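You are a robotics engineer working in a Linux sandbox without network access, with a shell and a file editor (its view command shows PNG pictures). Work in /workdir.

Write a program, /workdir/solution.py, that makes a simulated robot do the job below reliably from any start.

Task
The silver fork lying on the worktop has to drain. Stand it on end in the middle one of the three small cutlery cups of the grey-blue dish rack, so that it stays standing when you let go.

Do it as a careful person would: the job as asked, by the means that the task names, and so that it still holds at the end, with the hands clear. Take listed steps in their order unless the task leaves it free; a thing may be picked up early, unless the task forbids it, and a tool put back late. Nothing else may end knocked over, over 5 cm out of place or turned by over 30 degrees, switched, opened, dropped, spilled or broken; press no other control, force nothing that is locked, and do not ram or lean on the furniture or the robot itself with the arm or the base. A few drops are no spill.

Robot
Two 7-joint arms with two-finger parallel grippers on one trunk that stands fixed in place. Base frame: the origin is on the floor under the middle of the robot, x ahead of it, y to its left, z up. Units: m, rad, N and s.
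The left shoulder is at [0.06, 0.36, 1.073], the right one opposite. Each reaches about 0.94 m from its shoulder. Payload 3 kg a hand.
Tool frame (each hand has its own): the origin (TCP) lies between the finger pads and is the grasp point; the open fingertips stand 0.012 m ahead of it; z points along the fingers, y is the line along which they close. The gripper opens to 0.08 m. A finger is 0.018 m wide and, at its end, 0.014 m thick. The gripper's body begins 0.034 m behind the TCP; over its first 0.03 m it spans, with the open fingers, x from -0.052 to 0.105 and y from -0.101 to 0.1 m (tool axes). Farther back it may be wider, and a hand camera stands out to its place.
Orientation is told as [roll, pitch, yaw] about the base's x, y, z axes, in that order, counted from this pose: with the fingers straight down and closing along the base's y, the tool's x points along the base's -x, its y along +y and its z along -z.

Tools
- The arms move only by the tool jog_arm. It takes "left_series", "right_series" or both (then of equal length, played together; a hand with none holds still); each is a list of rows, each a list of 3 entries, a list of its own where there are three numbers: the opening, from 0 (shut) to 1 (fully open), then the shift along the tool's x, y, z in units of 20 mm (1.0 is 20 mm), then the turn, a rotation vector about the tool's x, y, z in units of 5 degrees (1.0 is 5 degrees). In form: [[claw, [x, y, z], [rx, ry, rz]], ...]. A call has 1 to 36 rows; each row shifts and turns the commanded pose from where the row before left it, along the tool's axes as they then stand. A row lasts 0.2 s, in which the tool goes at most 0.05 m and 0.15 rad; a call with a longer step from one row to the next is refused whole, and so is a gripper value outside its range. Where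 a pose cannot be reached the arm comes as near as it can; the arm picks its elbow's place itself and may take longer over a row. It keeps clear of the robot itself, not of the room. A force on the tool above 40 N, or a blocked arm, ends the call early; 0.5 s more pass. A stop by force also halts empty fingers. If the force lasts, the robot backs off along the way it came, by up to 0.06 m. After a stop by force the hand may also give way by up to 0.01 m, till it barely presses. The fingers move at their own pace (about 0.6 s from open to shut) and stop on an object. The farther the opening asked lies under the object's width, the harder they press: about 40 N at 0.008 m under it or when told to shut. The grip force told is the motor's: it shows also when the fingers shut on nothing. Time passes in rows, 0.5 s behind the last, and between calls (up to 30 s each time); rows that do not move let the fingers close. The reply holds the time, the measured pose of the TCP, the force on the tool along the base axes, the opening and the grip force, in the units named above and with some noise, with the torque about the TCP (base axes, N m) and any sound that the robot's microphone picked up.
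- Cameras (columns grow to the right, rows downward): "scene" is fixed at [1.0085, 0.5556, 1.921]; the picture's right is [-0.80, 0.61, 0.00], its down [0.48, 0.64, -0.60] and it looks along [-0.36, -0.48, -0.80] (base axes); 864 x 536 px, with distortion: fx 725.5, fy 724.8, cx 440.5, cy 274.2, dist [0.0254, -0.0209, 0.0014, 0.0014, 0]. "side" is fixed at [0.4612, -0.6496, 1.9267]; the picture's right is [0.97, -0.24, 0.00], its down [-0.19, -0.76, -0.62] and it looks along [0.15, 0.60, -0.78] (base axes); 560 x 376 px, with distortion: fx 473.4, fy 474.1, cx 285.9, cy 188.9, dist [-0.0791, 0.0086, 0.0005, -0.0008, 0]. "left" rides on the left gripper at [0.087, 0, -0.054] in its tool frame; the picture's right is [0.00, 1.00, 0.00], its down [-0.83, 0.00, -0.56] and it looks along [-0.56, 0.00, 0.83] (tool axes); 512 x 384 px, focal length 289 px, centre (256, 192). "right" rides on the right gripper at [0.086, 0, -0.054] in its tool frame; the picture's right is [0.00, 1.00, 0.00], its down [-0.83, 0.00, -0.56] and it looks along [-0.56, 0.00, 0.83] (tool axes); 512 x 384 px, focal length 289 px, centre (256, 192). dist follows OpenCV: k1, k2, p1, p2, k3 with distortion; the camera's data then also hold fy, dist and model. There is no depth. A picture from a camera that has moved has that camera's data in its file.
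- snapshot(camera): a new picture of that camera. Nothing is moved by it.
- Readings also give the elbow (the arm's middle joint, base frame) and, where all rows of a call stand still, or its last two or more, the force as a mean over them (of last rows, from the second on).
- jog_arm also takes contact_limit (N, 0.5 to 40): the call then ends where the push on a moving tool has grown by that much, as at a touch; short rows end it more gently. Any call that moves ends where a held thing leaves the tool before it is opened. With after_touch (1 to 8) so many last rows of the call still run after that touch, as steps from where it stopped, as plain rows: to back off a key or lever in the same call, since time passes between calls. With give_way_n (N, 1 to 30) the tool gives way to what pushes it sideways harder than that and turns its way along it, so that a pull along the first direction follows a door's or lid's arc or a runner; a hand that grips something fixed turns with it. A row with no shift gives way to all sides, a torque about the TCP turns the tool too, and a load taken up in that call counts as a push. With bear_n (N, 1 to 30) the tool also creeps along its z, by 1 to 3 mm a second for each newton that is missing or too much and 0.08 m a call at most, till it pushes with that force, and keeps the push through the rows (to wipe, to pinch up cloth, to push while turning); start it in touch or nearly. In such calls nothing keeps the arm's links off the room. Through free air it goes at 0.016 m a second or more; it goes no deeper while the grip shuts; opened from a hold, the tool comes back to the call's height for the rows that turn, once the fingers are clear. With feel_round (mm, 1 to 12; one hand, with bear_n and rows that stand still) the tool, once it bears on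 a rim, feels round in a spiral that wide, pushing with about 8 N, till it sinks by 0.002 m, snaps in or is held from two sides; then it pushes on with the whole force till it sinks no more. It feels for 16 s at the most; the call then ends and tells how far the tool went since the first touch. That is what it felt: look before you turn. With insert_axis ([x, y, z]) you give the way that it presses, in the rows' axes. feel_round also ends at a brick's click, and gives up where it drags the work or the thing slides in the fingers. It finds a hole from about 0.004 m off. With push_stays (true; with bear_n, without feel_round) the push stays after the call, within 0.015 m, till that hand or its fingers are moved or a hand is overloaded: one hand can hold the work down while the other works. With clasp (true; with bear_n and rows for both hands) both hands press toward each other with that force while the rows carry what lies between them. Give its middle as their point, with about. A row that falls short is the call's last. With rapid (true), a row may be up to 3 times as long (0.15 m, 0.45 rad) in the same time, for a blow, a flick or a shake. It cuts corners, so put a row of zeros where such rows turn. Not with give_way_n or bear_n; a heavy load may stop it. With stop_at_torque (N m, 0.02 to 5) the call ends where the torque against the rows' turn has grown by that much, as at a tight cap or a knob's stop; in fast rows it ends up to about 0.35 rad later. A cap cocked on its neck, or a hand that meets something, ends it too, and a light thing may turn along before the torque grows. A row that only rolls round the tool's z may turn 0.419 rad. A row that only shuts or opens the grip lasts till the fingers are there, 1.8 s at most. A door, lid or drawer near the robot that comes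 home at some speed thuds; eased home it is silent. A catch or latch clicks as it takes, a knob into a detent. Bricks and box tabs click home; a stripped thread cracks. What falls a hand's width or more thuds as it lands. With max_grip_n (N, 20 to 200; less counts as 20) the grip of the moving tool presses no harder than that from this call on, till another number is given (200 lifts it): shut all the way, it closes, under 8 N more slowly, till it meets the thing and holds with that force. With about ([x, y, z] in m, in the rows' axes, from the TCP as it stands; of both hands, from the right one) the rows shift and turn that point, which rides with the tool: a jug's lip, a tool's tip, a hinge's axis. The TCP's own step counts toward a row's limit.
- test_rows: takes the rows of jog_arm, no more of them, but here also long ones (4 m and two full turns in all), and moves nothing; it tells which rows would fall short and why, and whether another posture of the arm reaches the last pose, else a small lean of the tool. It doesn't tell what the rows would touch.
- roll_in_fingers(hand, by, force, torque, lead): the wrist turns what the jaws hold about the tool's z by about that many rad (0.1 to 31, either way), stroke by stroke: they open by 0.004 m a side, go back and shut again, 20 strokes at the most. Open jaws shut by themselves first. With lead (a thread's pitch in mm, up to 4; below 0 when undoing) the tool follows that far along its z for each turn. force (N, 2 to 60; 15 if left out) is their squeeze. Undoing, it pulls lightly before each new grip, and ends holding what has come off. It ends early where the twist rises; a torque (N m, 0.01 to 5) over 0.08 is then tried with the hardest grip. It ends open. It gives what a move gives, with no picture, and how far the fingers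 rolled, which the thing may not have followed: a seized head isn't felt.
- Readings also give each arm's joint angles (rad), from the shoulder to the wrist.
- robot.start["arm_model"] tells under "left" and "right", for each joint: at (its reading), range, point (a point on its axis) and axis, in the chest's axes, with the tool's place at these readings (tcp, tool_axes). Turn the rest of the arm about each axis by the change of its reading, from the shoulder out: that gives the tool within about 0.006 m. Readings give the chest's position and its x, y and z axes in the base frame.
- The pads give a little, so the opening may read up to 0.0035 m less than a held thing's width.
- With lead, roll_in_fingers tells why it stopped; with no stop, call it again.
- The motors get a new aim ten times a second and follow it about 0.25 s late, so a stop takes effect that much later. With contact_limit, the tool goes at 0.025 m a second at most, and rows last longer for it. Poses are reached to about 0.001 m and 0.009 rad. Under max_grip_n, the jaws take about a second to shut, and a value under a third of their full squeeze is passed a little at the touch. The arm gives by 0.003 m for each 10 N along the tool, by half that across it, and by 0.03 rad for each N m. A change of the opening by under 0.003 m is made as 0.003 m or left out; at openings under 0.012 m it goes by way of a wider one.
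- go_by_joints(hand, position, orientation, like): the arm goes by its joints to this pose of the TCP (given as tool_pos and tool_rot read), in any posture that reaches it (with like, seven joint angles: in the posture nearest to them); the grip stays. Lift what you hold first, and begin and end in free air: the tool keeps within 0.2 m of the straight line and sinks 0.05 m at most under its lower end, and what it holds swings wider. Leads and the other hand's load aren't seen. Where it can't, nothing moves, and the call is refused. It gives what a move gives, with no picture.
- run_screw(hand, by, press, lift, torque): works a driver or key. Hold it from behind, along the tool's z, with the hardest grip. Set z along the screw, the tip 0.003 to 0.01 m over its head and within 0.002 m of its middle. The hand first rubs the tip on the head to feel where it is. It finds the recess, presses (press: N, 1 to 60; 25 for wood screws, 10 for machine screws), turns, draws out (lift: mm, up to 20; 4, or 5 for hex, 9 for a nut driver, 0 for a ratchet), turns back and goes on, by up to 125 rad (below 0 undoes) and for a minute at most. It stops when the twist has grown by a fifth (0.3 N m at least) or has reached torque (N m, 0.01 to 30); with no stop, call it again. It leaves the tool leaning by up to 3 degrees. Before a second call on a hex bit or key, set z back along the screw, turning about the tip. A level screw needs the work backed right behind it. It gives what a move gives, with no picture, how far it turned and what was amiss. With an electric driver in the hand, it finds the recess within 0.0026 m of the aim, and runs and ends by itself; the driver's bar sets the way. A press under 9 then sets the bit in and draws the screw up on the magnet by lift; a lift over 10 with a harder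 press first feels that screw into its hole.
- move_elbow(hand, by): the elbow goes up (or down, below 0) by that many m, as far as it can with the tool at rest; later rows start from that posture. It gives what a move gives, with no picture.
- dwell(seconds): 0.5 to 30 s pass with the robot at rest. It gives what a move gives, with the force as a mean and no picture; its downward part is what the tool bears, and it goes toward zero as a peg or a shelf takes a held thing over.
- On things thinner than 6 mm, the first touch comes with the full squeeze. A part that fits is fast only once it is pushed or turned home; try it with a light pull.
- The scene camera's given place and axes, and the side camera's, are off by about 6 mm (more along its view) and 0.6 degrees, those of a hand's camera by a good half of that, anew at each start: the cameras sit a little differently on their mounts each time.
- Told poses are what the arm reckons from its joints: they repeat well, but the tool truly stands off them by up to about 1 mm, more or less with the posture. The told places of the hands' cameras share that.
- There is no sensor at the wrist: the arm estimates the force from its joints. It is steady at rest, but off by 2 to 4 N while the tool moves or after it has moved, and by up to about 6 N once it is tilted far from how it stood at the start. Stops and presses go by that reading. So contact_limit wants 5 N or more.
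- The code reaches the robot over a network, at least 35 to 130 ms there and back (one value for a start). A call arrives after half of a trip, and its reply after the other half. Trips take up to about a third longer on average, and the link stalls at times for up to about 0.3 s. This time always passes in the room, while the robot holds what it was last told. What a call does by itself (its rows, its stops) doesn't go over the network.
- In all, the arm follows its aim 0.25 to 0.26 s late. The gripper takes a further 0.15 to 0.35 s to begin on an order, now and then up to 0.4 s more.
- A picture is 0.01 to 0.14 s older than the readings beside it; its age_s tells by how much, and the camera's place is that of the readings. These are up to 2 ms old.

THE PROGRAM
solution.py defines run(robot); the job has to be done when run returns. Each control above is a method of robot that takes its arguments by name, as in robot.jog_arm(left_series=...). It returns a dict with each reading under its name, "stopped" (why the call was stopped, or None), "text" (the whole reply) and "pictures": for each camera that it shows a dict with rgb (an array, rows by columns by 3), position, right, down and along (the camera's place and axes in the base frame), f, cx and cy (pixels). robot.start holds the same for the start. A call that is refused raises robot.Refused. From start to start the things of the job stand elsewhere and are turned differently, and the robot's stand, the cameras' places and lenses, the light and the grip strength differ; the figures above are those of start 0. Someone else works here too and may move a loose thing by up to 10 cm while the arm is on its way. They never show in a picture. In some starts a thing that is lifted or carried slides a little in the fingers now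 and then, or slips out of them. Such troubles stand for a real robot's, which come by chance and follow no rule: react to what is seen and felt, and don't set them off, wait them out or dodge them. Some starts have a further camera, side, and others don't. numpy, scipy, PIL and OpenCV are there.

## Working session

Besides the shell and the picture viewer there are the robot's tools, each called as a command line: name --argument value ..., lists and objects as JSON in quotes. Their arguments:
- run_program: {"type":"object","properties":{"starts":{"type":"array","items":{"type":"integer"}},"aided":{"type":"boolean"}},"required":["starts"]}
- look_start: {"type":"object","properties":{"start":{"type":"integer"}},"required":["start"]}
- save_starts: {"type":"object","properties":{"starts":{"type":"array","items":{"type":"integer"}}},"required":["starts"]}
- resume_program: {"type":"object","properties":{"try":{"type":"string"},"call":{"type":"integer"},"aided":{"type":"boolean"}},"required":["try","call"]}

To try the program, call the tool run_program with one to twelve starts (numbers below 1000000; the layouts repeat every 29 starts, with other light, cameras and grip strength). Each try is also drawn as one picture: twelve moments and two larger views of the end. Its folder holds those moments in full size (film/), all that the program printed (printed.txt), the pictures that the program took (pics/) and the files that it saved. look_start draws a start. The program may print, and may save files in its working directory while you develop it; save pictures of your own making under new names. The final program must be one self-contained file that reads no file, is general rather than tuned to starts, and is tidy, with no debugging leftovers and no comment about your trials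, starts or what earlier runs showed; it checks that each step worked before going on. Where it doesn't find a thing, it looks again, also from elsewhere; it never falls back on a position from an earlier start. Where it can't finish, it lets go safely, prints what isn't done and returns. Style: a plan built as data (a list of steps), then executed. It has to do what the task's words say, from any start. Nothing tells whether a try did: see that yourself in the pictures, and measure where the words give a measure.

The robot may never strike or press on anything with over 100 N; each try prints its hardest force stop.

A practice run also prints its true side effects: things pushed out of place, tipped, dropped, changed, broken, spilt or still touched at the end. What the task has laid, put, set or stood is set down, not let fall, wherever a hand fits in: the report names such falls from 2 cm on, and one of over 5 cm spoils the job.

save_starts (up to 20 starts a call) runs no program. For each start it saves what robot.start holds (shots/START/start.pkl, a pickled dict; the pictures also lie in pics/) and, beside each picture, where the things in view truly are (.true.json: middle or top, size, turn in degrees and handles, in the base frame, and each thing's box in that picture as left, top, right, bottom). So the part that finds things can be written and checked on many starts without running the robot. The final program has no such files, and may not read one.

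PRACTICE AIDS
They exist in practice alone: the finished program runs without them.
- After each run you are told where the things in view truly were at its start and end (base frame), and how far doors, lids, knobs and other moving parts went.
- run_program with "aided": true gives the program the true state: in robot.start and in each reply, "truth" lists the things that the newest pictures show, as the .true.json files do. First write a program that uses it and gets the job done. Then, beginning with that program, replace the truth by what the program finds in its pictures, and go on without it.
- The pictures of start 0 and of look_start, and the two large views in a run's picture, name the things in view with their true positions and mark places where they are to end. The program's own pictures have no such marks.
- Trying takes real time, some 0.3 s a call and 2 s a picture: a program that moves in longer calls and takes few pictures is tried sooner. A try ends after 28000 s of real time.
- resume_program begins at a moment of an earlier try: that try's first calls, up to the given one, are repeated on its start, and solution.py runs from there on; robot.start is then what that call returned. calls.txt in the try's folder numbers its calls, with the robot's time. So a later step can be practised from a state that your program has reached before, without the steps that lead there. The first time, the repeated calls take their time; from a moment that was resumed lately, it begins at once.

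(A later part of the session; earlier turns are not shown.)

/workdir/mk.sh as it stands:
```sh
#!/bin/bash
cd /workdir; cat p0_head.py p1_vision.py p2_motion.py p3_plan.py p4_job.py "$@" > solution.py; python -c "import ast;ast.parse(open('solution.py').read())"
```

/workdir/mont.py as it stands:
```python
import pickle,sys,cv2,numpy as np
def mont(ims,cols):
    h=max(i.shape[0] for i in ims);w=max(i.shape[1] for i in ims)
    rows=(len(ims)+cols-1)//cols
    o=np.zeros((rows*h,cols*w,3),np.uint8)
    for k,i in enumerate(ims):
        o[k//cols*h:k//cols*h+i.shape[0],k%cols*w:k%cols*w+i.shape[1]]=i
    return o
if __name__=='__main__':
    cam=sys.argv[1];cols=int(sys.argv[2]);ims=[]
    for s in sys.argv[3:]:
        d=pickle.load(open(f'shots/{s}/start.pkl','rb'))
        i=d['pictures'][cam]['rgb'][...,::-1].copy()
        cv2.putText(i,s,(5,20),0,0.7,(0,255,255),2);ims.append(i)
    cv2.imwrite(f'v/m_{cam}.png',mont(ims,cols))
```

View /workdir/runs/022_start114/film.png

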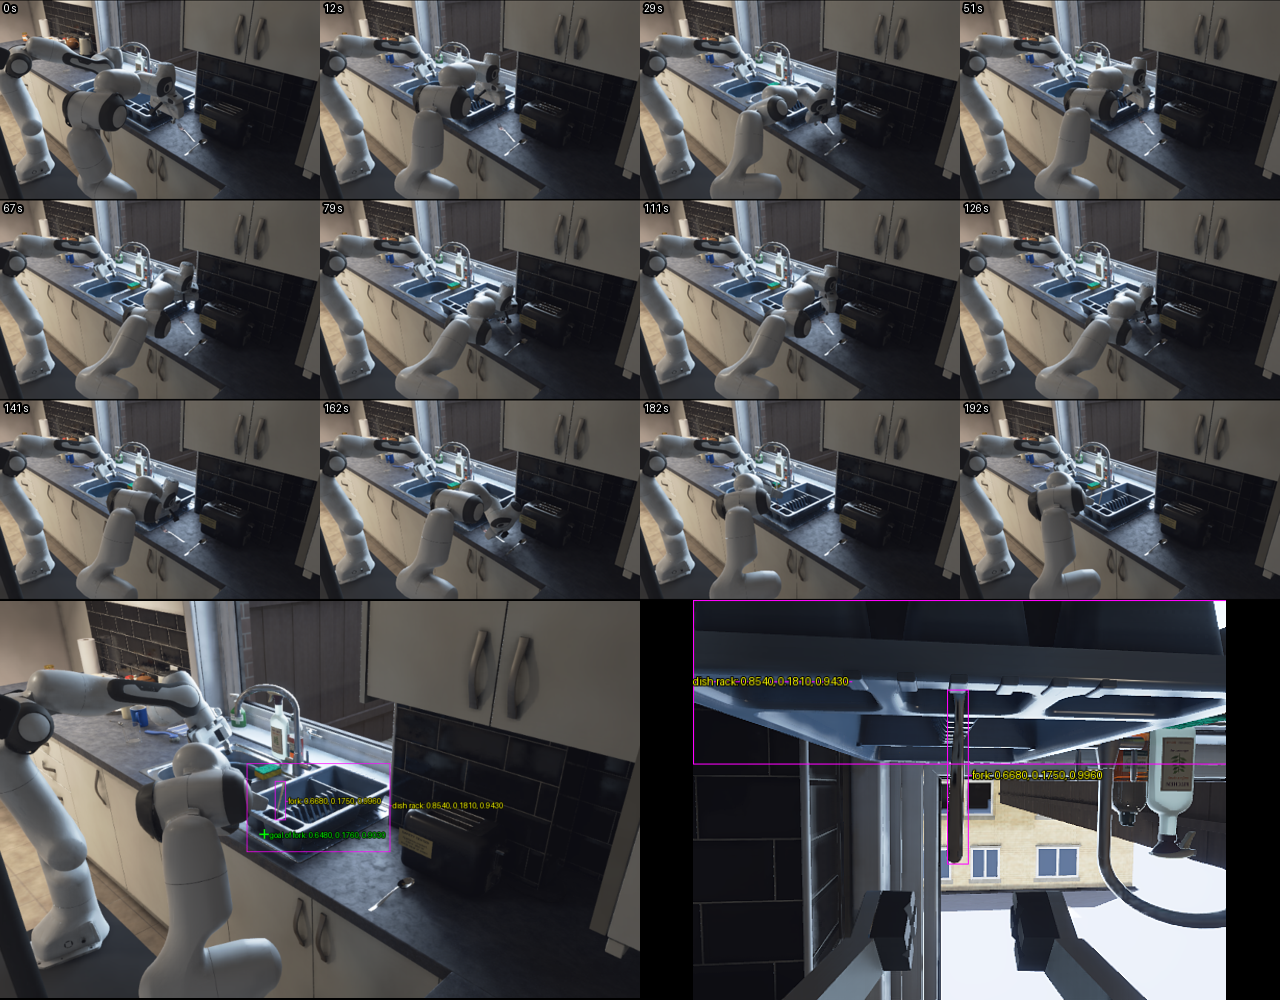

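```bash
cd /workdir && ./mk.sh && grep -c -E "truth|open\(|pickle" solution.py; wc -l solution.py; cp solution.py final_v1.py; md5sum solution.py
```

```text
0
1145 solution.py
ca74c85c5a62d0b5c255ccfb0e5ad5d2  solution.py
```

run_program --starts '[124,125,126,127,128,129,130,131,132,133,134,135]'

```text
start 124: the program ran to its end; ended at 922 s after 321 calls; force stops 0; side effects: none; picture: runs/023_start124/film.png
truly, at the start (base frame, m): fork middle [0.677, 0.006, 0.911], turned -159.0 degrees; second cutlery cup top [0.698, 0.226, 0.903], turned -90.0 degrees; spoon middle [0.72, -0.25, 0.909], turned 0.0 degrees; waste knob middle [0.699, 0.551, 0.91], turned to 70.0 degrees (shut 0.0, open 70.0); dish rack middle [0.904, 0.231, 0.943], turned -90.0 degrees; toaster middle [0.932, -0.295, 0.993], turned -90.0 degrees
truly, at the end (base frame, m): fork middle [0.715, 0.256, 0.983], turned 62.0 degrees; waste knob middle [0.699, 0.551, 0.91], turned to 70.0 degrees (shut 0.0, open 70.0); spoon middle [0.72, -0.25, 0.909], turned 0.0 degrees; dish rack middle [0.904, 0.231, 0.943], turned -90.0 degrees; toaster middle [0.932, -0.295, 0.993], turned -90.0 degrees
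truly, parts that move: waste knob turns from 0 (shut) to 70 (open) degrees: 70 at the start, 70 to 70 on the way, 70 at the end; right pan cupboard door turns from 0 (shut) to 88 (open) degrees: 0 at the start, 0 to 0 on the way, 0 at the end; swivel spout turns from 0 (shut) to 75 (open) degrees: 0 at the start, 0 to 0 on the way, 0 at the end
Setback: the fork is no longer where it lay.
Setback: the fork slipped out of the fingers.
Setback: the fork slipped out of the fingers.
Setback: there is no free way for the arm.
Setback: there is no free way for the arm.
Setback: the fork slipped out of the fingers.
Setback: the fork is not seen standing in the cup.
Setback: the fork was not found on the worktop.
Setback: the fork was not found on the worktop.
Setback: the fork was not found on the worktop.
Setback: the fork was not found on the worktop.
Setback: the fork was not found on the worktop.
Setback: the fork was not found on the worktop.
Setback: the fork was not found on the worktop.
Setback: the fork was not found on the worktop.
Setback: the fork was not found on the worktop.
Setback: the fork was not found on the worktop.
Setback: the fork was not found on the worktop.
Setback: the fork was not found on the worktop.
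Setback: the fork was not found on the worktop.
Setback: the fork was not found on the worktop.
Setback: the fork was not found on the worktop.
Setback: the fork was not found on the worktop.
Not done: the fork does not stand in the middle cup.

start 125: the program ran to its end; ended at 131 s after 77 calls; force stops 0; side effects: none; picture: runs/023_start125/film.png
truly, at the start (base frame, m): fork middle [0.727, -0.259, 0.911], turned -159.0 degrees; second cutlery cup top [0.698, 0.126, 0.903], turned -90.0 degrees; spoon middle [0.72, -0.35, 0.909], turned 0.0 degrees; waste knob middle [0.699, 0.451, 0.91], turned to 70.0 degrees (shut 0.0, open 70.0); toaster middle [0.932, -0.395, 0.993], turned -90.0 degrees; dish rack middle [0.904, 0.131, 0.943], turned -90.0 degrees
truly, at the end (base frame, m): fork middle [0.718, 0.131, 0.996], turned -173.0 degrees; second cutlery cup top [0.698, 0.126, 0.903], turned -90.0 degrees; dish rack middle [0.904, 0.131, 0.943], turned -90.0 degrees; waste knob middle [0.699, 0.451, 0.91], turned to 70.0 degrees (shut 0.0, open 70.0)
truly, parts that move: waste knob turns from 0 (shut) to 70 (open) degrees: 70 at the start, 70 to 70 on the way, 70 at the end; right pan cupboard door turns from 0 (shut) to 88 (open) degrees: 0 at the start, 0 to 0 on the way, 0 at the end
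Setback: the fork slipped out of the fingers.
The fork stands in the middle cup.

start 126: the program ran to its end; ended at 85 s after 50 calls; force stops 0; side effects: none; picture: runs/023_start126/film.png
truly, at the start (base frame, m): fork middle [0.649, -0.073, 0.911], turned -81.0 degrees; second cutlery cup top [0.648, 0.226, 0.903], turned -90.0 degrees; spoon middle [0.67, -0.25, 0.909], turned 0.0 degrees; dish rack middle [0.854, 0.231, 0.943], turned -90.0 degrees; waste knob middle [0.649, 0.551, 0.91], turned to 70.0 degrees (shut 0.0, open 70.0); toaster middle [0.882, -0.295, 0.993], turned -90.0 degrees; toaster lever middle [0.882, -0.347, 1.011], slid to -0.0 (shut 0.0, open 0.056)
truly, at the end (base frame, m): fork middle [0.668, 0.227, 0.996], turned -176.0 degrees; second cutlery cup top [0.648, 0.226, 0.903], turned -90.0 degrees; dish rack middle [0.854, 0.231, 0.943], turned -90.0 degrees; waste knob middle [0.649, 0.551, 0.91], turned to 70.0 degrees (shut 0.0, open 70.0)
truly, parts that move: waste knob turns from 0 (shut) to 70 (open) degrees: 70 at the start, 70 to 70 on the way, 70 at the end; toaster lever slides from 0 (shut) to 56 (open) mm: -0 at the start, -0 to -0 on the way, -0 at the end
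Setback: the fork is no longer where it lay.
The fork stands in the middle cup.

start 127: the program ran to its end; ended at 105 s after 61 calls; force stops 0; side effects: none; picture: runs/023_start127/film.png
truly, at the start (base frame, m): fork middle [0.709, -0.05, 0.911], turned -23.0 degrees; second cutlery cup top [0.648, 0.226, 0.903], turned -90.0 degrees; spoon middle [0.67, -0.25, 0.909], turned 0.0 degrees; waste knob middle [0.649, 0.551, 0.91], turned to 70.0 degrees (shut 0.0, open 70.0); dish rack middle [0.854, 0.231, 0.943], turned -90.0 degrees; toaster middle [0.882, -0.295, 0.993], turned -90.0 degrees; toaster lever middle [0.882, -0.347, 1.011], slid to -0.0 (shut 0.0, open 0.056)
truly, at the end (base frame, m): fork middle [0.668, 0.229, 0.996], turned -172.0 degrees; second cutlery cup top [0.648, 0.226, 0.903], turned -90.0 degrees; dish rack middle [0.854, 0.231, 0.943], turned -90.0 degrees
truly, parts that move: waste knob turns from 0 (shut) to 70 (open) degrees: 70 at the start, 70 to 70 on the way, 70 at the end; toaster lever slides from 0 (shut) to 56 (open) mm: -0 at the start, -0 to -0 on the way, -0 at the end
The fork stands in the middle cup.

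start 128: the program ran to its end; ended at 144 s after 86 calls; force stops 0; side effects: none; picture: runs/023_start128/film.png
truly, at the start (base frame, m): fork middle [0.744, -0.168, 0.911], turned 25.0 degrees; second cutlery cup top [0.698, 0.176, 0.903], turned -90.0 degrees; spoon middle [0.72, -0.3, 0.909], turned 0.0 degrees; toaster middle [0.932, -0.345, 0.993], turned -90.0 degrees; toaster lever middle [0.932, -0.397, 1.011], slid to -0.0 (shut 0.0, open 0.056); waste knob middle [0.699, 0.501, 0.91], turned to 70.0 degrees (shut 0.0, open 70.0)
truly, at the end (base frame, m): fork middle [0.717, 0.143, 0.99], turned 115.0 degrees; second cutlery cup top [0.698, 0.176, 0.903], turned -90.0 degrees; dish rack middle [0.904, 0.181, 0.943], turned -90.0 degrees
truly, parts that move: toaster lever slides from 0 (shut) to 56 (open) mm: -0 at the start, -0 to -0 on the way, -0 at the end; waste knob turns from 0 (shut) to 70 (open) degrees: 70 at the start, 70 to 70 on the way, 70 at the end; right pan cupboard door turns from 0 (shut) to 88 (open) degrees: 0 at the start, 0 to 0 on the way, 0 at the end
Setback: the fork slipped out of the fingers.
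Setback: the fork slipped out of the fingers.
Setback: the fork slipped out of the fingers.
The fork stands in the middle cup.

start 129: the program ran to its end; ended at 67 s after 42 calls; force stops 0; side effects: none; picture: runs/023_start129/film.png
truly, at the start (base frame, m): fork middle [0.732, -0.185, 0.911], turned 12.0 degrees; second cutlery cup top [0.698, 0.176, 0.903], turned -90.0 degrees; dish rack middle [0.904, 0.181, 0.943], turned -90.0 degrees; spoon middle [0.72, -0.3, 0.909], turned 0.0 degrees; waste knob middle [0.699, 0.501, 0.91], turned to 70.0 degrees (shut 0.0, open 70.0)
truly, at the end (base frame, m): fork middle [0.718, 0.18, 0.996], turned -174.0 degrees; second cutlery cup top [0.698, 0.176, 0.903], turned -90.0 degrees; dish rack middle [0.904, 0.181, 0.943], turned -90.0 degrees
truly, parts that move: waste knob turns from 0 (shut) to 70 (open) degrees: 70 at the start, 70 to 70 on the way, 70 at the end; toaster lever slides from 0 (shut) to 56 (open) mm: -0 at the start, -0 to -0 on the way, -0 at the end; browning dial turns from 0 (shut) to 240 (open) degrees: 60 at the start, 60 to 60 on the way, 60 at the end; right pan cupboard door turns from 0 (shut) to 88 (open) degrees: 0 at the start, 0 to 0 on the way, 0 at the end
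The fork stands in the middle cup.

start 130: the program ran to its end; ended at 108 s after 63 calls; force stops 0; side effects: none; picture: runs/023_start130/film.png
truly, at the start (base frame, m): fork middle [0.588, -0.095, 0.911], turned -81.0 degrees; second cutlery cup top [0.648, 0.176, 0.903], turned -90.0 degrees; spoon middle [0.67, -0.3, 0.909], turned 0.0 degrees; dish rack middle [0.854, 0.182, 0.943], turned -90.0 degrees; toaster middle [0.882, -0.345, 0.993], turned -90.0 degrees; waste knob middle [0.649, 0.501, 0.91], turned to 70.0 degrees (shut 0.0, open 70.0)
truly, at the end (base frame, m): fork middle [0.668, 0.182, 0.996], turned -174.0 degrees; second cutlery cup top [0.648, 0.176, 0.903], turned -90.0 degrees; dish rack middle [0.854, 0.181, 0.943], turned -90.0 degrees
truly, parts that move: waste knob turns from 0 (shut) to 70 (open) degrees: 70 at the start, 70 to 70 on the way, 70 at the end
The fork stands in the middle cup.

start 131: the program ran to its end; ended at 116 s after 69 calls; force stops 0; side effects: none; picture: runs/023_start131/film.png
truly, at the start (base frame, m): fork middle [0.858, -0.116, 0.911], turned -171.0 degrees; spoon middle [0.67, -0.25, 0.909], turned 0.0 degrees; waste knob middle [0.649, 0.551, 0.91], turned to 70.0 degrees (shut 0.0, open 70.0); dish rack middle [0.854, 0.231, 0.943], turned -90.0 degrees; toaster lever middle [0.882, -0.347, 1.011], slid to -0.0 (shut 0.0, open 0.056); toaster middle [0.882, -0.295, 0.993], turned -90.0 degrees
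truly, at the end (base frame, m): fork middle [0.668, 0.229, 0.996], turned -177.0 degrees; dish rack middle [0.854, 0.231, 0.943], turned -90.0 degrees; waste knob middle [0.649, 0.551, 0.91], turned to 70.0 degrees (shut 0.0, open 70.0)
truly, parts that move: waste knob turns from 0 (shut) to 70 (open) degrees: 70 at the start, 70 to 70 on the way, 70 at the end; toaster lever slides from 0 (shut) to 56 (open) mm: -0 at the start, -0 to -0 on the way, -0 at the end; browning dial turns from 0 (shut) to 240 (open) degrees: 60 at the start, 60 to 60 on the way, 60 at the end; right pan cupboard door turns from 0 (shut) to 88 (open) degrees: 0 at the start, 0 to 0 on the way, 0 at the end
The fork stands in the middle cup.

start 132: the program ran to its end; ended at 103 s after 63 calls; force stops 0; side effects: none; picture: runs/023_start132/film.png
truly, at the start (base frame, m): fork middle [0.783, -0.085, 0.911], turned -108.0 degrees; second cutlery cup top [0.698, 0.226, 0.903], turned -90.0 degrees; spoon middle [0.72, -0.25, 0.909], turned 0.0 degrees; dish rack middle [0.904, 0.231, 0.943], turned -90.0 degrees; waste knob middle [0.699, 0.551, 0.91], turned to 70.0 degrees (shut 0.0, open 70.0)
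truly, at the end (base frame, m): fork middle [0.718, 0.229, 0.996], turned -174.0 degrees; second cutlery cup top [0.698, 0.226, 0.903], turned -90.0 degrees; dish rack middle [0.904, 0.231, 0.943], turned -90.0 degrees
truly, parts that move: waste knob turns from 0 (shut) to 70 (open) degrees: 70 at the start, 70 to 70 on the way, 70 at the end
The fork stands in the middle cup.

start 133: the program ran to its end; ended at 74 s after 43 calls; force stops 0; side effects: none; picture: runs/023_start133/film.png
truly, at the start (base frame, m): fork middle [0.756, -0.093, 0.911], turned -10.0 degrees; second cutlery cup top [0.748, 0.226, 0.903], turned -90.0 degrees; spoon middle [0.77, -0.25, 0.909], turned 0.0 degrees; waste knob middle [0.749, 0.551, 0.91], turned to 70.0 degrees (shut 0.0, open 70.0)
truly, at the end (base frame, m): fork middle [0.768, 0.234, 0.996], turned -173.0 degrees; dish rack middle [0.954, 0.231, 0.943], turned -90.0 degrees; waste knob middle [0.749, 0.551, 0.91], turned to 70.0 degrees (shut 0.0, open 70.0)
truly, parts that move: waste knob turns from 0 (shut) to 70 (open) degrees: 70 at the start, 70 to 70 on the way, 70 at the end; right pan cupboard door turns from 0 (shut) to 88 (open) degrees: 0 at the start, 0 to 0 on the way, 0 at the end
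The fork stands in the middle cup.

start 134: the program ran to its end; ended at 64 s after 39 calls; force stops 0; side effects: none; picture: runs/023_start134/film.png
truly, at the start (base frame, m): fork middle [0.649, -0.126, 0.911], turned 129.0 degrees; second cutlery cup top [0.698, 0.176, 0.903], turned -90.0 degrees; spoon middle [0.72, -0.3, 0.909], turned 0.0 degrees; toaster middle [0.932, -0.345, 0.993], turned -90.0 degrees; toaster lever middle [0.932, -0.397, 1.011], slid to -0.0 (shut 0.0, open 0.056); waste knob middle [0.699, 0.501, 0.91], turned to 70.0 degrees (shut 0.0, open 70.0); dish rack middle [0.904, 0.181, 0.943], turned -90.0 degrees
truly, at the end (base frame, m): fork middle [0.718, 0.18, 0.996], turned -177.0 degrees; dish rack middle [0.904, 0.181, 0.943], turned -90.0 degrees; waste knob middle [0.699, 0.501, 0.91], turned to 70.0 degrees (shut 0.0, open 70.0)
truly, parts that move: toaster lever slides from 0 (shut) to 56 (open) mm: -0 at the start, -0 to -0 on the way, -0 at the end; waste knob turns from 0 (shut) to 70 (open) degrees: 70 at the start, 70 to 70 on the way, 70 at the end; right pan cupboard door turns from 0 (shut) to 88 (open) degrees: 0 at the start, 0 to 0 on the way, 0 at the end
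The fork stands in the middle cup.

start 135: the program ran to its end; ended at 97 s after 59 calls; force stops 0; side effects: none; picture: runs/023_start135/film.png
truly, at the start (base frame, m): fork middle [0.739, -0.271, 0.911], turned -162.0 degrees; second cutlery cup top [0.698, 0.126, 0.903], turned -90.0 degrees; spoon middle [0.72, -0.35, 0.909], turned 0.0 degrees; dish rack middle [0.904, 0.132, 0.943], turned -90.0 degrees; toaster middle [0.932, -0.395, 0.993], turned -90.0 degrees; waste knob middle [0.699, 0.451, 0.91], turned to 70.0 degrees (shut 0.0, open 70.0); toaster lever middle [0.932, -0.446, 1.011], slid to -0.0 (shut 0.0, open 0.056)
truly, at the end (base frame, m): fork middle [0.718, 0.132, 0.996], turned -174.0 degrees; second cutlery cup top [0.698, 0.127, 0.903], turned -90.0 degrees; dish rack middle [0.904, 0.132, 0.943], turned -90.0 degrees
truly, parts that move: waste knob turns from 0 (shut) to 70 (open) degrees: 70 at the start, 70 to 70 on the way, 70 at the end; toaster lever slides from 0 (shut) to 56 (open) mm: -0 at the start, -0 to -0 on the way, -0 at the end; browning dial turns from 0 (shut) to 240 (open) degrees: 60 at the start, 60 to 60 on the way, 60 at the end; right pan cupboard door turns from 0 (shut) to 88 (open) degrees: 0 at the start, 0 to 0 on the way, 0 at the end
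The fork stands in the middle cup.
```

View /workdir/runs/023_start124/film.png

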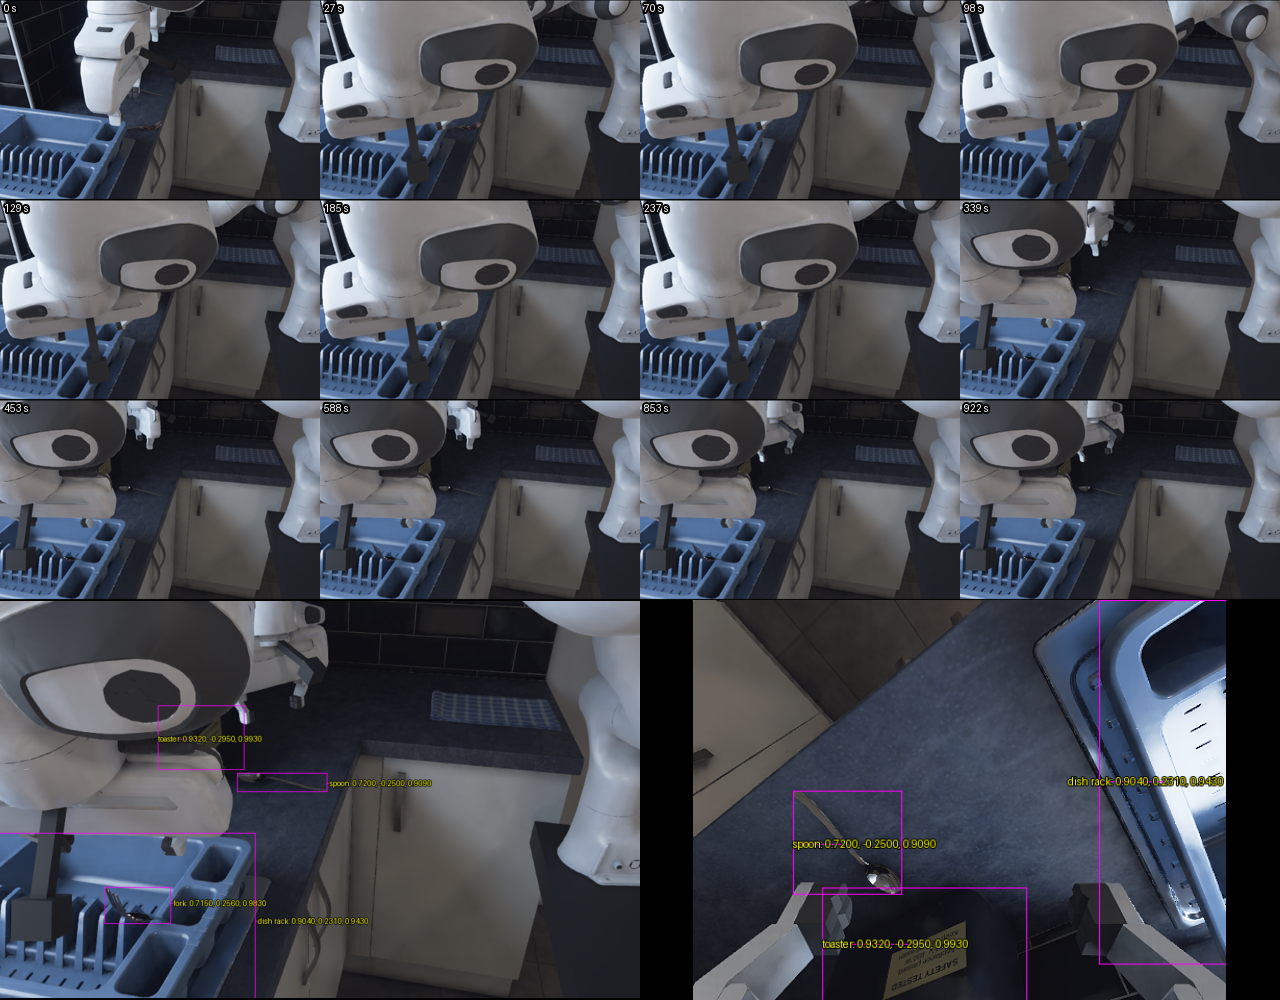

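View /workdir/runs/023_start128/film.png

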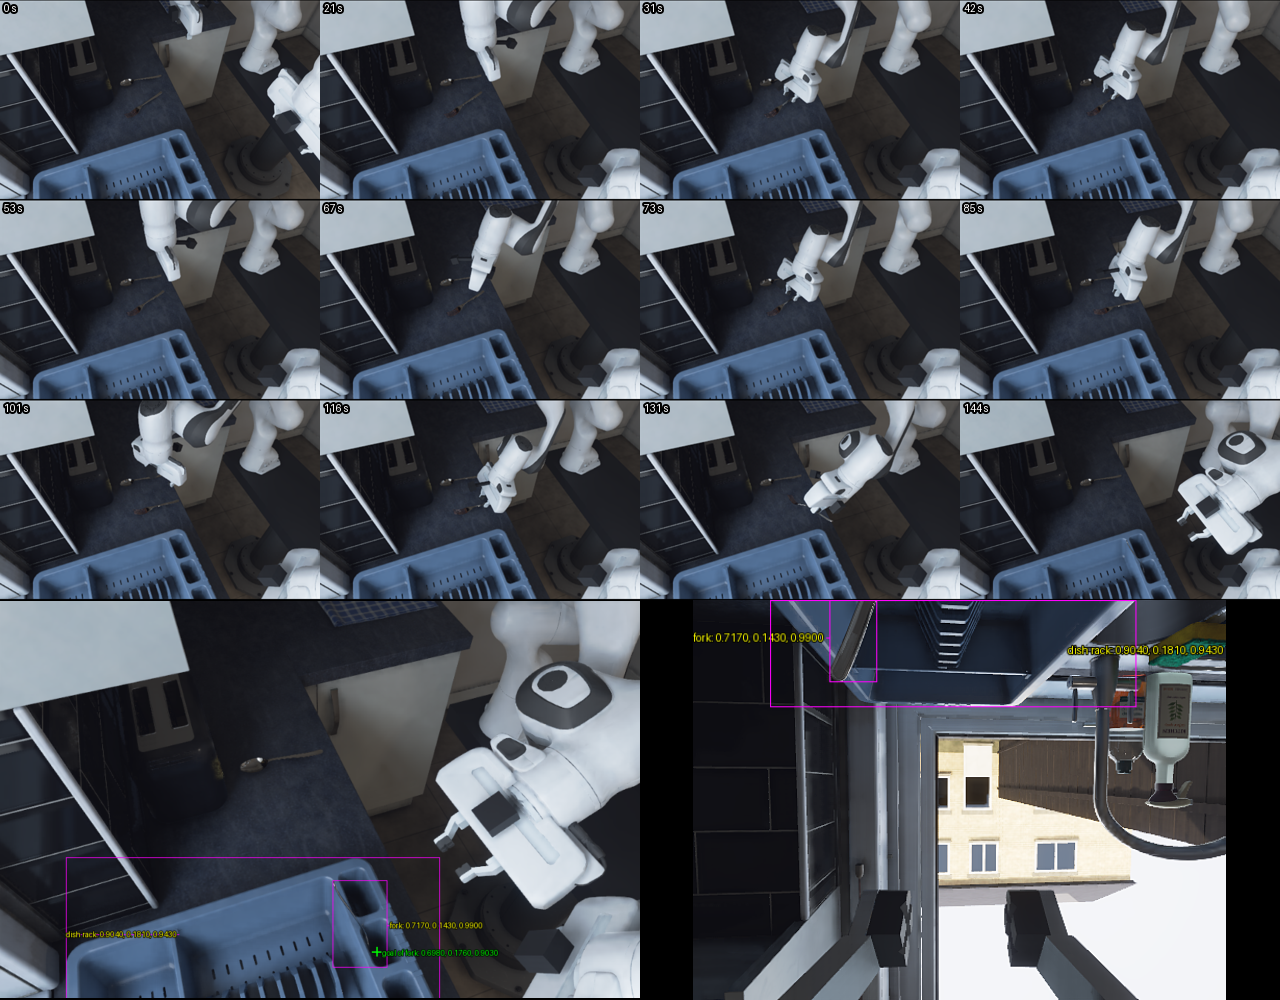

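```bash
cd /workdir && ls runs/023_start124 runs/023_start128; ls runs/023_start128/pics; sed -n 1,125p runs/023_start124/calls.txt | cut -c1-170
```

```text
runs/023_start124:
calls.txt
film
film.png
pics
printed.txt
solution.py

runs/023_start128:
calls.txt
film
film.png
pics
printed.txt
solution.py
000_left.json
000_left.png
000_right.json
000_right.png
000_scene.json
000_scene.png
000_side.json
000_side.png
003_left.json
003_left.png
008_right.json
008_right.png
010_right.json
010_right.png
018_right.json
018_right.png
021_right.json
021_right.png
026_right.json
026_right.png
033_left.json
033_left.png
040_right.json
040_right.png
048_right.json
048_right.png
051_right.json
051_right.png
056_right.json
056_right.png
059_right.json
059_right.png
064_left.json
064_left.png
069_right.json
069_right.png
073_right.json
073_right.png
078_right.json
078_right.png
081_right.json
081_right.png
085_right.json
085_right.png
089_right.json
089_right.png
098_left.json
098_left.png
099_right.json
099_right.png
104_right.json
104_right.png
106_left.json
106_left.png
1 1.9 s jog_arm
2 3.4 s go_by_joints
3 3.4 s snapshot
4 6.7 s go_by_joints
5 8.6 s go_by_joints
6 10.0 s go_by_joints
7 10.1 s snapshot
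8 11.9 s go_by_joints
9 12.0 s snapshot
10 19.1 s go_by_joints
11 19.2 s snapshot
12 27.4 s jog_arm
13 29.3 s go_by_joints
14 29.4 s snapshot
15 31.7 s jog_arm
16 31.8 s snapshot
17 34.2 s go_by_joints
18 34.3 s snapshot
19 45.6 s jog_arm
20 47.3 s go_by_joints
21 47.4 s snapshot
22 50.6 s jog_arm
23 50.7 s snapshot
24 52.5 s jog_arm
25 55.4 s jog_arm
26 56.2 s jog_arm
27 56.3 s snapshot
28 58.6 s jog_arm
29 59.8 s jog_arm
30 59.9 s snapshot
31 63.5 s go_by_joints
32 65.1 s jog_arm
33 66.3 s jog_arm
34 68.3 s jog_arm
35 68.4 s snapshot
36 70.4 s go_by_joints
37 72.0 s go_by_joints
38 72.2 s snapshot
39 78.7 s jog_arm
40 80.3 s go_by_joints
41 81.9 s go_by_joints
42 82.0 s snapshot
43 85.2 s jog_arm
44 85.3 s snapshot
45 87.2 s jog_arm
46 90.1 s jog_arm
47 90.9 s jog_arm
48 91.0 s snapshot
49 93.2 s jog_arm
50 94.4 s jog_arm
51 94.5 s snapshot
52 97.6 s go_by_joints
53 99.2 s jog_arm
54 101.2 s jog_arm
55 101.3 s snapshot
56 103.5 s go_by_joints
57 103.6 s snapshot
58 108.5 s go_by_joints
59 108.6 s snapshot
60 114.5 s jog_arm
61 116.0 s go_by_joints
62 117.6 s go_by_joints
63 117.7 s snapshot
64 120.9 s jog_arm
65 121.0 s snapshot
66 122.8 s jog_arm
67 125.4 s jog_arm
68 126.2 s jog_arm
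69 126.3 s snapshot
70 128.7 s jog_arm
71 129.9 s jog_arm
72 130.0 s snapshot
73 132.3 s jog_arm
74 133.2 s go_by_joints
75 135.6 s jog_arm
76 137.2 s jog_arm
77 138.8 s jog_arm
78 140.4 s jog_arm
79 140.5 s snapshot
80 142.4 s go_by_joints
81 144.0 s go_by_joints
82 144.1 s snapshot
83 150.1 s go_by_joints
84 150.2 s snapshot
85 156.6 s jog_arm
86 158.1 s go_by_joints
87 159.7 s go_by_joints
88 159.8 s snapshot
89 163.1 s jog_arm
90 163.2 s snapshot
91 164.9 s jog_arm
92 167.8 s jog_arm
93 168.6 s jog_arm
94 168.7 s snapshot
95 171.0 s jog_arm
96 172.2 s jog_arm
97 172.3 s snapshot
98 175.0 s jog_arm
99 175.9 s go_by_joints
100 178.3 s jog_arm
101 179.9 s jog_arm
102 181.5 s jog_arm
103 183.1 s jog_arm
104 183.2 s snapshot
105 185.2 s go_by_joints
106 186.8 s go_by_joints
107 186.9 s snapshot
108 192.3 s go_by_joints
109 192.4 s snapshot
110 198.9 s jog_arm
111 200.6 s go_by_joints
112 202.3 s go_by_joints
113 202.4 s snapshot
114 206.3 s jog_arm
115 208.4 s jog_arm
116 209.2 s jog_arm
117 211.4 s jog_arm
118 213.0 s jog_arm
119 214.8 s jog_arm
120 214.9 s snapshot
121 216.9 s go_by_joints
122 218.6 s go_by_joints
123 218.7 s snapshot
124 223.5 s go_by_joints
125 223.6 s snapshot
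```

```bash
cd /workdir && sed -n 120,175p runs/023_start124/calls.txt | tr '\n' ';'; echo; sed -n 60,90p runs/023_start128/calls.txt | tr '\n' ';'; echo; ls runs/023_start124/pics | grep png | tr '\n' ' '; cat runs/023_start124/pics/003_left.json | head -c 900; cat sh.py
```

```text
120 214.9 s snapshot;121 216.9 s go_by_joints;122 218.6 s go_by_joints;123 218.7 s snapshot;124 223.5 s go_by_joints;125 223.6 s snapshot;126 230.3 s jog_arm;127 231.8 s go_by_joints;128 233.4 s go_by_joints;129 233.5 s snapshot;130 236.9 s jog_arm;131 237.0 s snapshot;132 238.8 s jog_arm;133 241.5 s jog_arm;134 242.3 s jog_arm;135 242.4 s snapshot;136 245.2 s jog_arm;137 246.5 s jog_arm;138 248.3 s jog_arm;139 249.5 s jog_arm;140 251.1 s jog_arm;141 251.2 s snapshot;142 253.1 s go_by_joints;143 254.6 s go_by_joints;144 254.7 s snapshot;145 259.8 s go_by_joints;146 259.9 s snapshot;147 266.6 s jog_arm;148 268.1 s go_by_joints;149 269.7 s go_by_joints;150 269.8 s snapshot;151 273.2 s jog_arm;152 273.3 s snapshot;153 275.1 s jog_arm;154 277.5 s jog_arm;155 278.3 s jog_arm;156 278.4 s snapshot;157 280.7 s jog_arm;158 281.9 s jog_arm;159 282.0 s snapshot;160 284.5 s go_by_joints;161 285.6 s go_by_joints;162 286.8 s go_by_joints;163 287.9 s go_by_joints;164 289.1 s go_by_joints;165 289.2 s snapshot;166 289.6 s snapshot;167 291.9 s jog_arm;168 294.5 s jog_arm;169 297.3 s jog_arm;170 300.5 s jog_arm;171 302.5 s jog_arm;172 304.5 s jog_arm;173 304.6 s snapshot;174 305.6 s go_by_joints;175 305.6 s snapshot;
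60 110.9 s go_by_joints;61 112.8 s go_by_joints;62 112.9 s snapshot;63 116.1 s jog_arm;64 116.1 s snapshot;65 118.0 s jog_arm;66 120.7 s jog_arm;67 121.5 s jog_arm;68 121.5 s snapshot;69 123.7 s jog_arm;70 124.8 s jog_arm;71 124.9 s snapshot;72 127.7 s go_by_joints;73 129.2 s go_by_joints;74 130.6 s go_by_joints;75 132.1 s go_by_joints;76 133.5 s go_by_joints;77 134.9 s go_by_joints;78 136.3 s go_by_joints;79 136.3 s snapshot;80 136.7 s snapshot;81 139.0 s jog_arm;82 140.6 s jog_arm;83 142.5 s jog_arm;84 142.6 s snapshot;85 143.5 s go_by_joints;86 143.5 s snapshot;
000_left.png 000_right.png 000_scene.png 000_side.png 003_left.png 008_right.png 011_right.png 014_right.png 018_right.png 020_left.png 023_right.png 027_right.png 029_right.png 035_right.png 038_right.png 044_left.png 048_right.png 053_right.png 056_right.png 061_right.png 064_right.png 069_left.png 072_right.png 074_right.png 079_right.png 082_right.png 086_right.png 090_right.png 098_left.png 102_right.png 104_right.png 109_right.png 111_right.png 116_right.png 119_right.png 127_left.png 131_right.png 133_right.png 138_right.png 146_left.png 149_right.png 152_right.png 156_right.png 159_right.png 163_right.png 170_left.png 173_right.png 175_right.png 180_right.png 182_right.png 186_right.png 190_right.png 196_left.png 197_right.png 205_right.png 207_left.png 209_left.png 212_left.png 214_right.png 216_right.png 220_right.png 222_left.png 224_right.png 227_right.png 230_right.png 233_left.png 235_right.png 237_right.png 241_right.png 243_left.png 245_right.png 248_right.png 251_right.png 253_left.png 255_right.png 258_right.png 261_right.png 263_left.png 265_right.png 268_right.png 271_right.png 273_left.png 275_right.png 278_right.png 281_right.png 283_left.png 285_right.png 288_right.png 291_right.png 293_left.png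 295_right.png 298_right.png 301_right.png 303_left.png 305_right.png 308_right.png 311_right.png 313_left.png 315_right.png 318_right.png 321_right.png 323_left.png 325_right.png 328_right.png 331_right.png 333_left.png 335_right.png 337_right.png 341_right.png 343_left.png 345_right.png 347_right.png 350_right.png 353_left.png 355_right.png 357_right.png 360_right.png 362_left.png 364_right.png 367_right.png 370_right.png {"position": [0.5212, 0.2003, 1.2799], "right": [0.0015, 1.0, 0.0008], "down": [0.8272, -0.0017, 0.562], "along": [0.5619, -0.0002, -0.8272], "f": 289.0, "cx": 256.0, "cy": 192.0, "age_s": 0.111}import pickle,sys,cv2,numpy as np
from mont import mont
L=pickle.load(open(f'runs/{sys.argv[1]}/log.pkl','rb'));idx=list(map(int,sys.argv[3:])) or range(len(L));ims=[]
for k in idx:
    i=(255*(L[k]['picture']['rgb'][...,::-1]/255.)**.8).astype(np.uint8);cv2.putText(i,f"{k} {L[k]['hand']} {L[k]['action']}",(5,20),0,.7,(0,255,255),2);ims.append(i)
o=mont(ims,int(sys.argv[2]));f=min(1,1600/o.shape[1]);cv2.imwrite('v/a.png',cv2.resize(o,None,fx=f,fy=f,interpolation=cv2.INTER_AREA))
```

```bash
cd /workdir && cat > pp.py <<'EOF'
import sys,glob,cv2,numpy as np
from mont import mont
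ims=[]
for a in sys.argv[2:]:
    r,k=a.split(':')
    f=glob.glob(f'runs/*start{r}/pics/{int(k):03d}_*.png' if '_' not in r else f'runs/{r}/pics/{int(k):03d}_*.png')[-1]
    i=cv2.imread(f);i=(255*(i/255.)**.8).astype(np.uint8);cv2.putText(i,a,(5,20),0,.7,(0,255,255),2);ims.append(i)
o=mont(ims,int(sys.argv[1]));f=min(1,1600/o.shape[1]);cv2.imwrite('v/a.png',cv2.resize(o,None,fx=f,fy=f,interpolation=cv2.INTER_AREA))
EOF
python pp.py 3 124:190 124:196 124:197 124:205 124:207 124:209 128:98 128:104 128:106
```

```text
(no output)
```

View /workdir/v/a.png

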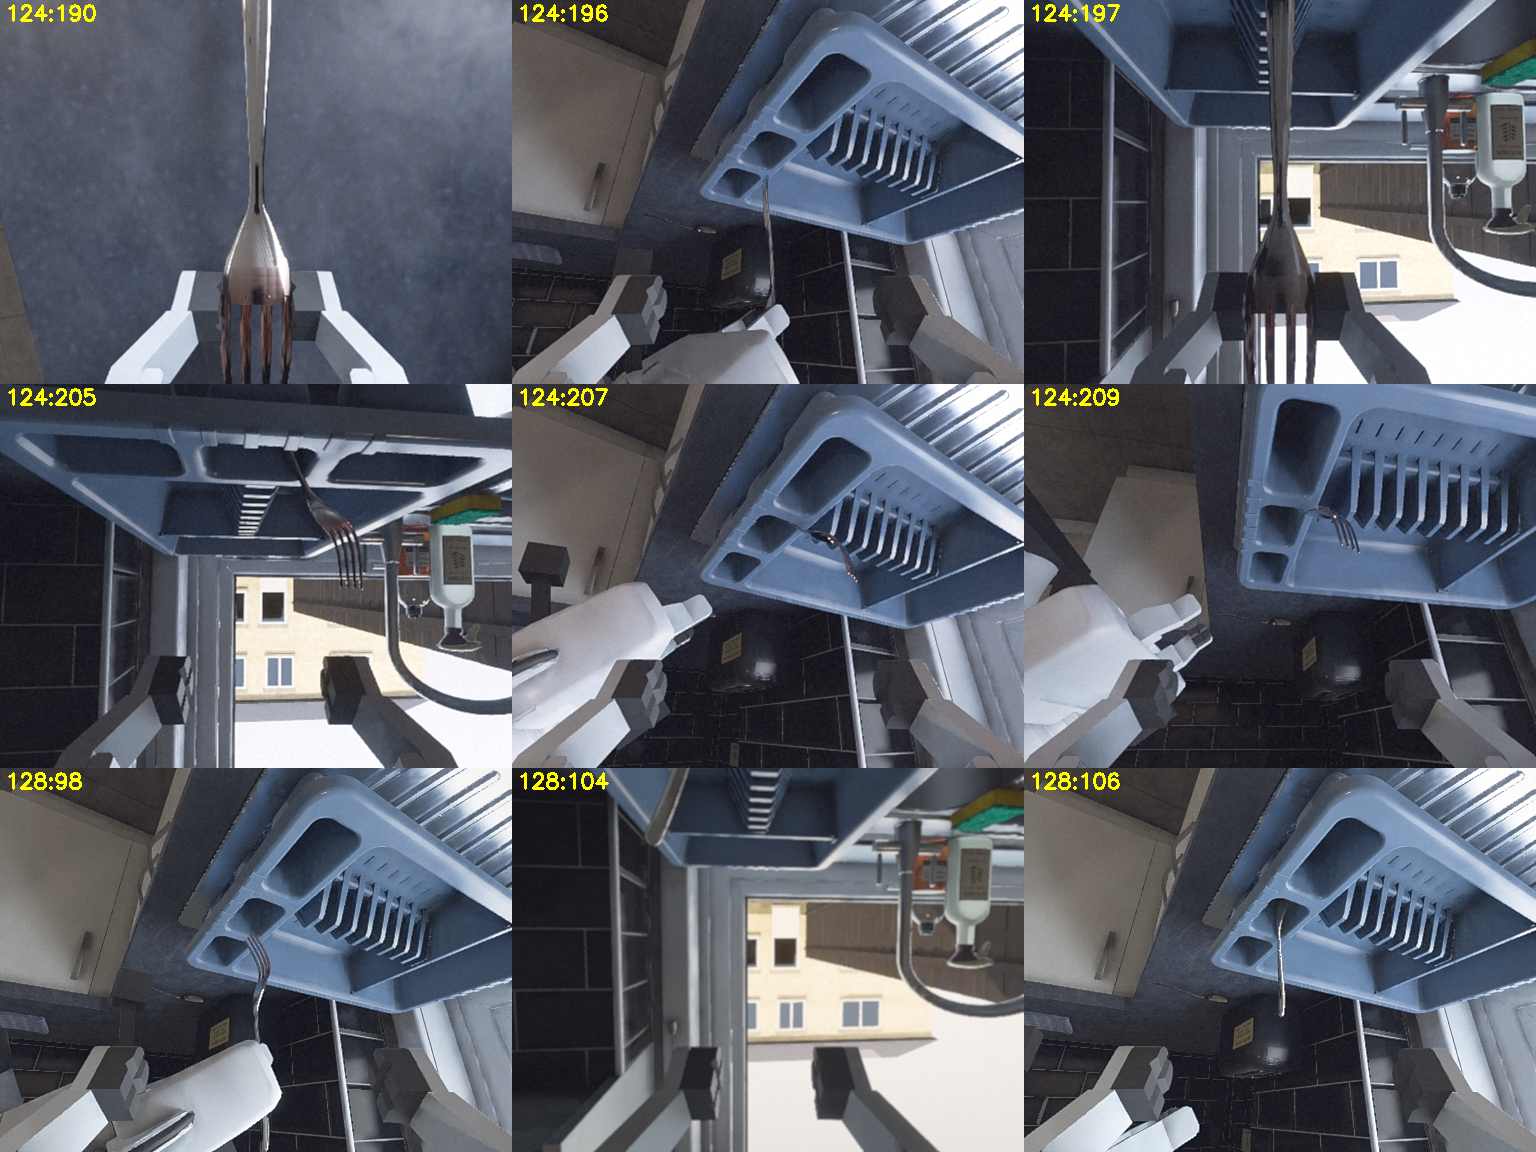

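```bash
cd /workdir && ls; grep -l "arm_model" dev*.py; ls runs | sed 's/_start.*//' | uniq -c | tr '\n' ' '; grep -c DOWN runs/*/dev.txt | grep -v ':0'
```

```text
bak
base.py
dev_cycle.py
dev_drag.py
dev_drag2.py
dev_flip.py
dev_log.py
dev_resume.py
dev_truth.py
dev_x.py
dr.py
ds.py
dv.sh
e90.py
ed.py
ev.py
final_v1.py
fw.py
geo.py
kin.py
lay.py
mk.sh
mont.py
o1.txt
o2.txt
p0_head.py
p1_vision.py
p2_motion.py
p3_plan.py
p4_job.py
pics
pp.py
runs
sh.py
shots
sl.py
solution.py
start0
summ.py
t1.py
t10.py
t11.py
t12.py
t13.py
t14.py
t15.py
t16.py
t17.py
t18.py
t19.py
t2.py
t20.py
t21.py
t22.py
t23.py
t24.py
t3.py
t4.py
t5.py
t6.py
t7.py
t8.py
t9.py
v
      1 003       1 004       1 005       1 006       2 007       3 008       8 009       4 012      12 013       3 014       1 015       1 016       3 017       6 018       3 019      12 020       2 021      12 022      12 023 runs/012_start15/dev.txt:16
runs/013_start16/dev.txt:14
runs/013_start17/dev.txt:8
runs/014_start3/dev.txt:1
runs/015_start16/dev.txt:3
runs/016_start16/dev.txt:51
runs/017_start12/dev.txt:10
runs/017_start7/dev.txt:5
runs/018_start7/dev.txt:1
runs/019_start12/dev.txt:1
runs/020_start104/dev.txt:1
runs/022_start114/dev.txt:2
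```

```bash
cd /workdir && cat dev_resume.py; echo ------; cat dev_flip.py; echo -----; cat dev_cycle.py; for r in 017_start12 017_start7 019_start12 018_start7; do echo == $r; grep -E "PRINT|match_standing|take_hold" runs/$r/dev.txt | cut -c1-120; done
```

```text
_init = Job.__init__
def _init2(self, robot):
    d = pickle.load(open('/workdir/shots/%d/start.pkl' % RES_START, 'rb'))
    class R: start = d
    _init(self, R)
    self.robot = robot; self.readings = robot.start; self.opening = self.width()
    if RES_SPOON: self.room.spoon = frame((*RES_SPOON, .9))
Job.__init__ = _init2
------

_cc = Job.carry_to_cup
_N = [0]
def _cc2(self):
    _N[0] += 1
    if _N[0] > 1: return _cc(self)
    S = standing_pose(self.room.rack, self.in_hand)
    S = frame(axes=turn(Y, -22)) @ S
    tip = carry(S @ self.in_hand, spine(FORK_SHAPE, [0.097]))[0]
    S = shifted(S, self.room.free_spot() + (0.09, 0, 0.004) - tip)
    self.move_to('right', shifted(S, 0.03 * Z)); self.slide(S, 0.005)
    self.in_hand = None; self.open_to(0.06); self.slide(self.pose() @ frame(-0.05 * Z))
    raise Setback('flipped on purpose')
Job.carry_to_cup = _cc2
ROUNDS = 5
-----

def _again(self):
    raise Setback('again')
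Job.aim_at_cup = _again
_fc = Job.find_cutlery
def _fc2(self):
    try: _fc(self)
    except Setback:
        self.robot.snapshot(camera='scene'); self.look('left'); self.done = True; print('LOST'); raise
Job.find_cutlery = _fc2
ROUNDS = 10
== 017_start12
STEP take_hold [Grip(along=-0.03, facing=1, tilt=30)]
PRINT Setback: flipped on purpose.
STEP take_hold [Grip(along=0.055, facing=1, tilt=15)]
STEP take_hold [Grip(along=0.055, facing=-1, tilt=30)]
      M match_standing 0.54 [0.7121, 0.1831, 0.997] 5.3  lean 19
PRINT The fork stands in the middle cup.
== 017_start7
STEP take_hold [Grip(along=-0.03, facing=1, tilt=30)]
PRINT Setback: the fork slipped out of the fingers.
STEP take_hold [Grip(along=-0.02, facing=1, tilt=15)]
STEP take_hold [Grip(along=-0.03, facing=1, tilt=30)]
PRINT Setback: the fork slipped out of the fingers.
STEP take_hold [Grip(along=0.055, facing=-1, tilt=30)]
      M match_standing 0.48 [0.7114, 0.1773, 0.9966] 1.5  lean 17
PRINT The fork stands in the middle cup.
== 019_start12
PRINT Not done: the fork does not stand in the middle cup.
== 018_start7
STEP take_hold [Grip(along=-0.03, facing=1, tilt=30)]
PRINT Setback: again.
PRINT Setback: the fork slipped out of the fingers.
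STEP take_hold [Grip(along=-0.03, facing=1, tilt=30)]
PRINT Setback: again.
STEP take_hold [Grip(along=-0.03, facing=1, tilt=30)]
PRINT Setback: again.
STEP take_hold [Grip(along=-0.03, facing=1, tilt=30)]
PRINT Setback: the fork slipped out of the fingers.
STEP take_hold [Grip(along=-0.03, facing=1, tilt=30)]
PRINT Setback: again.
PRINT Not done: the fork does not stand in the middle cup.
```

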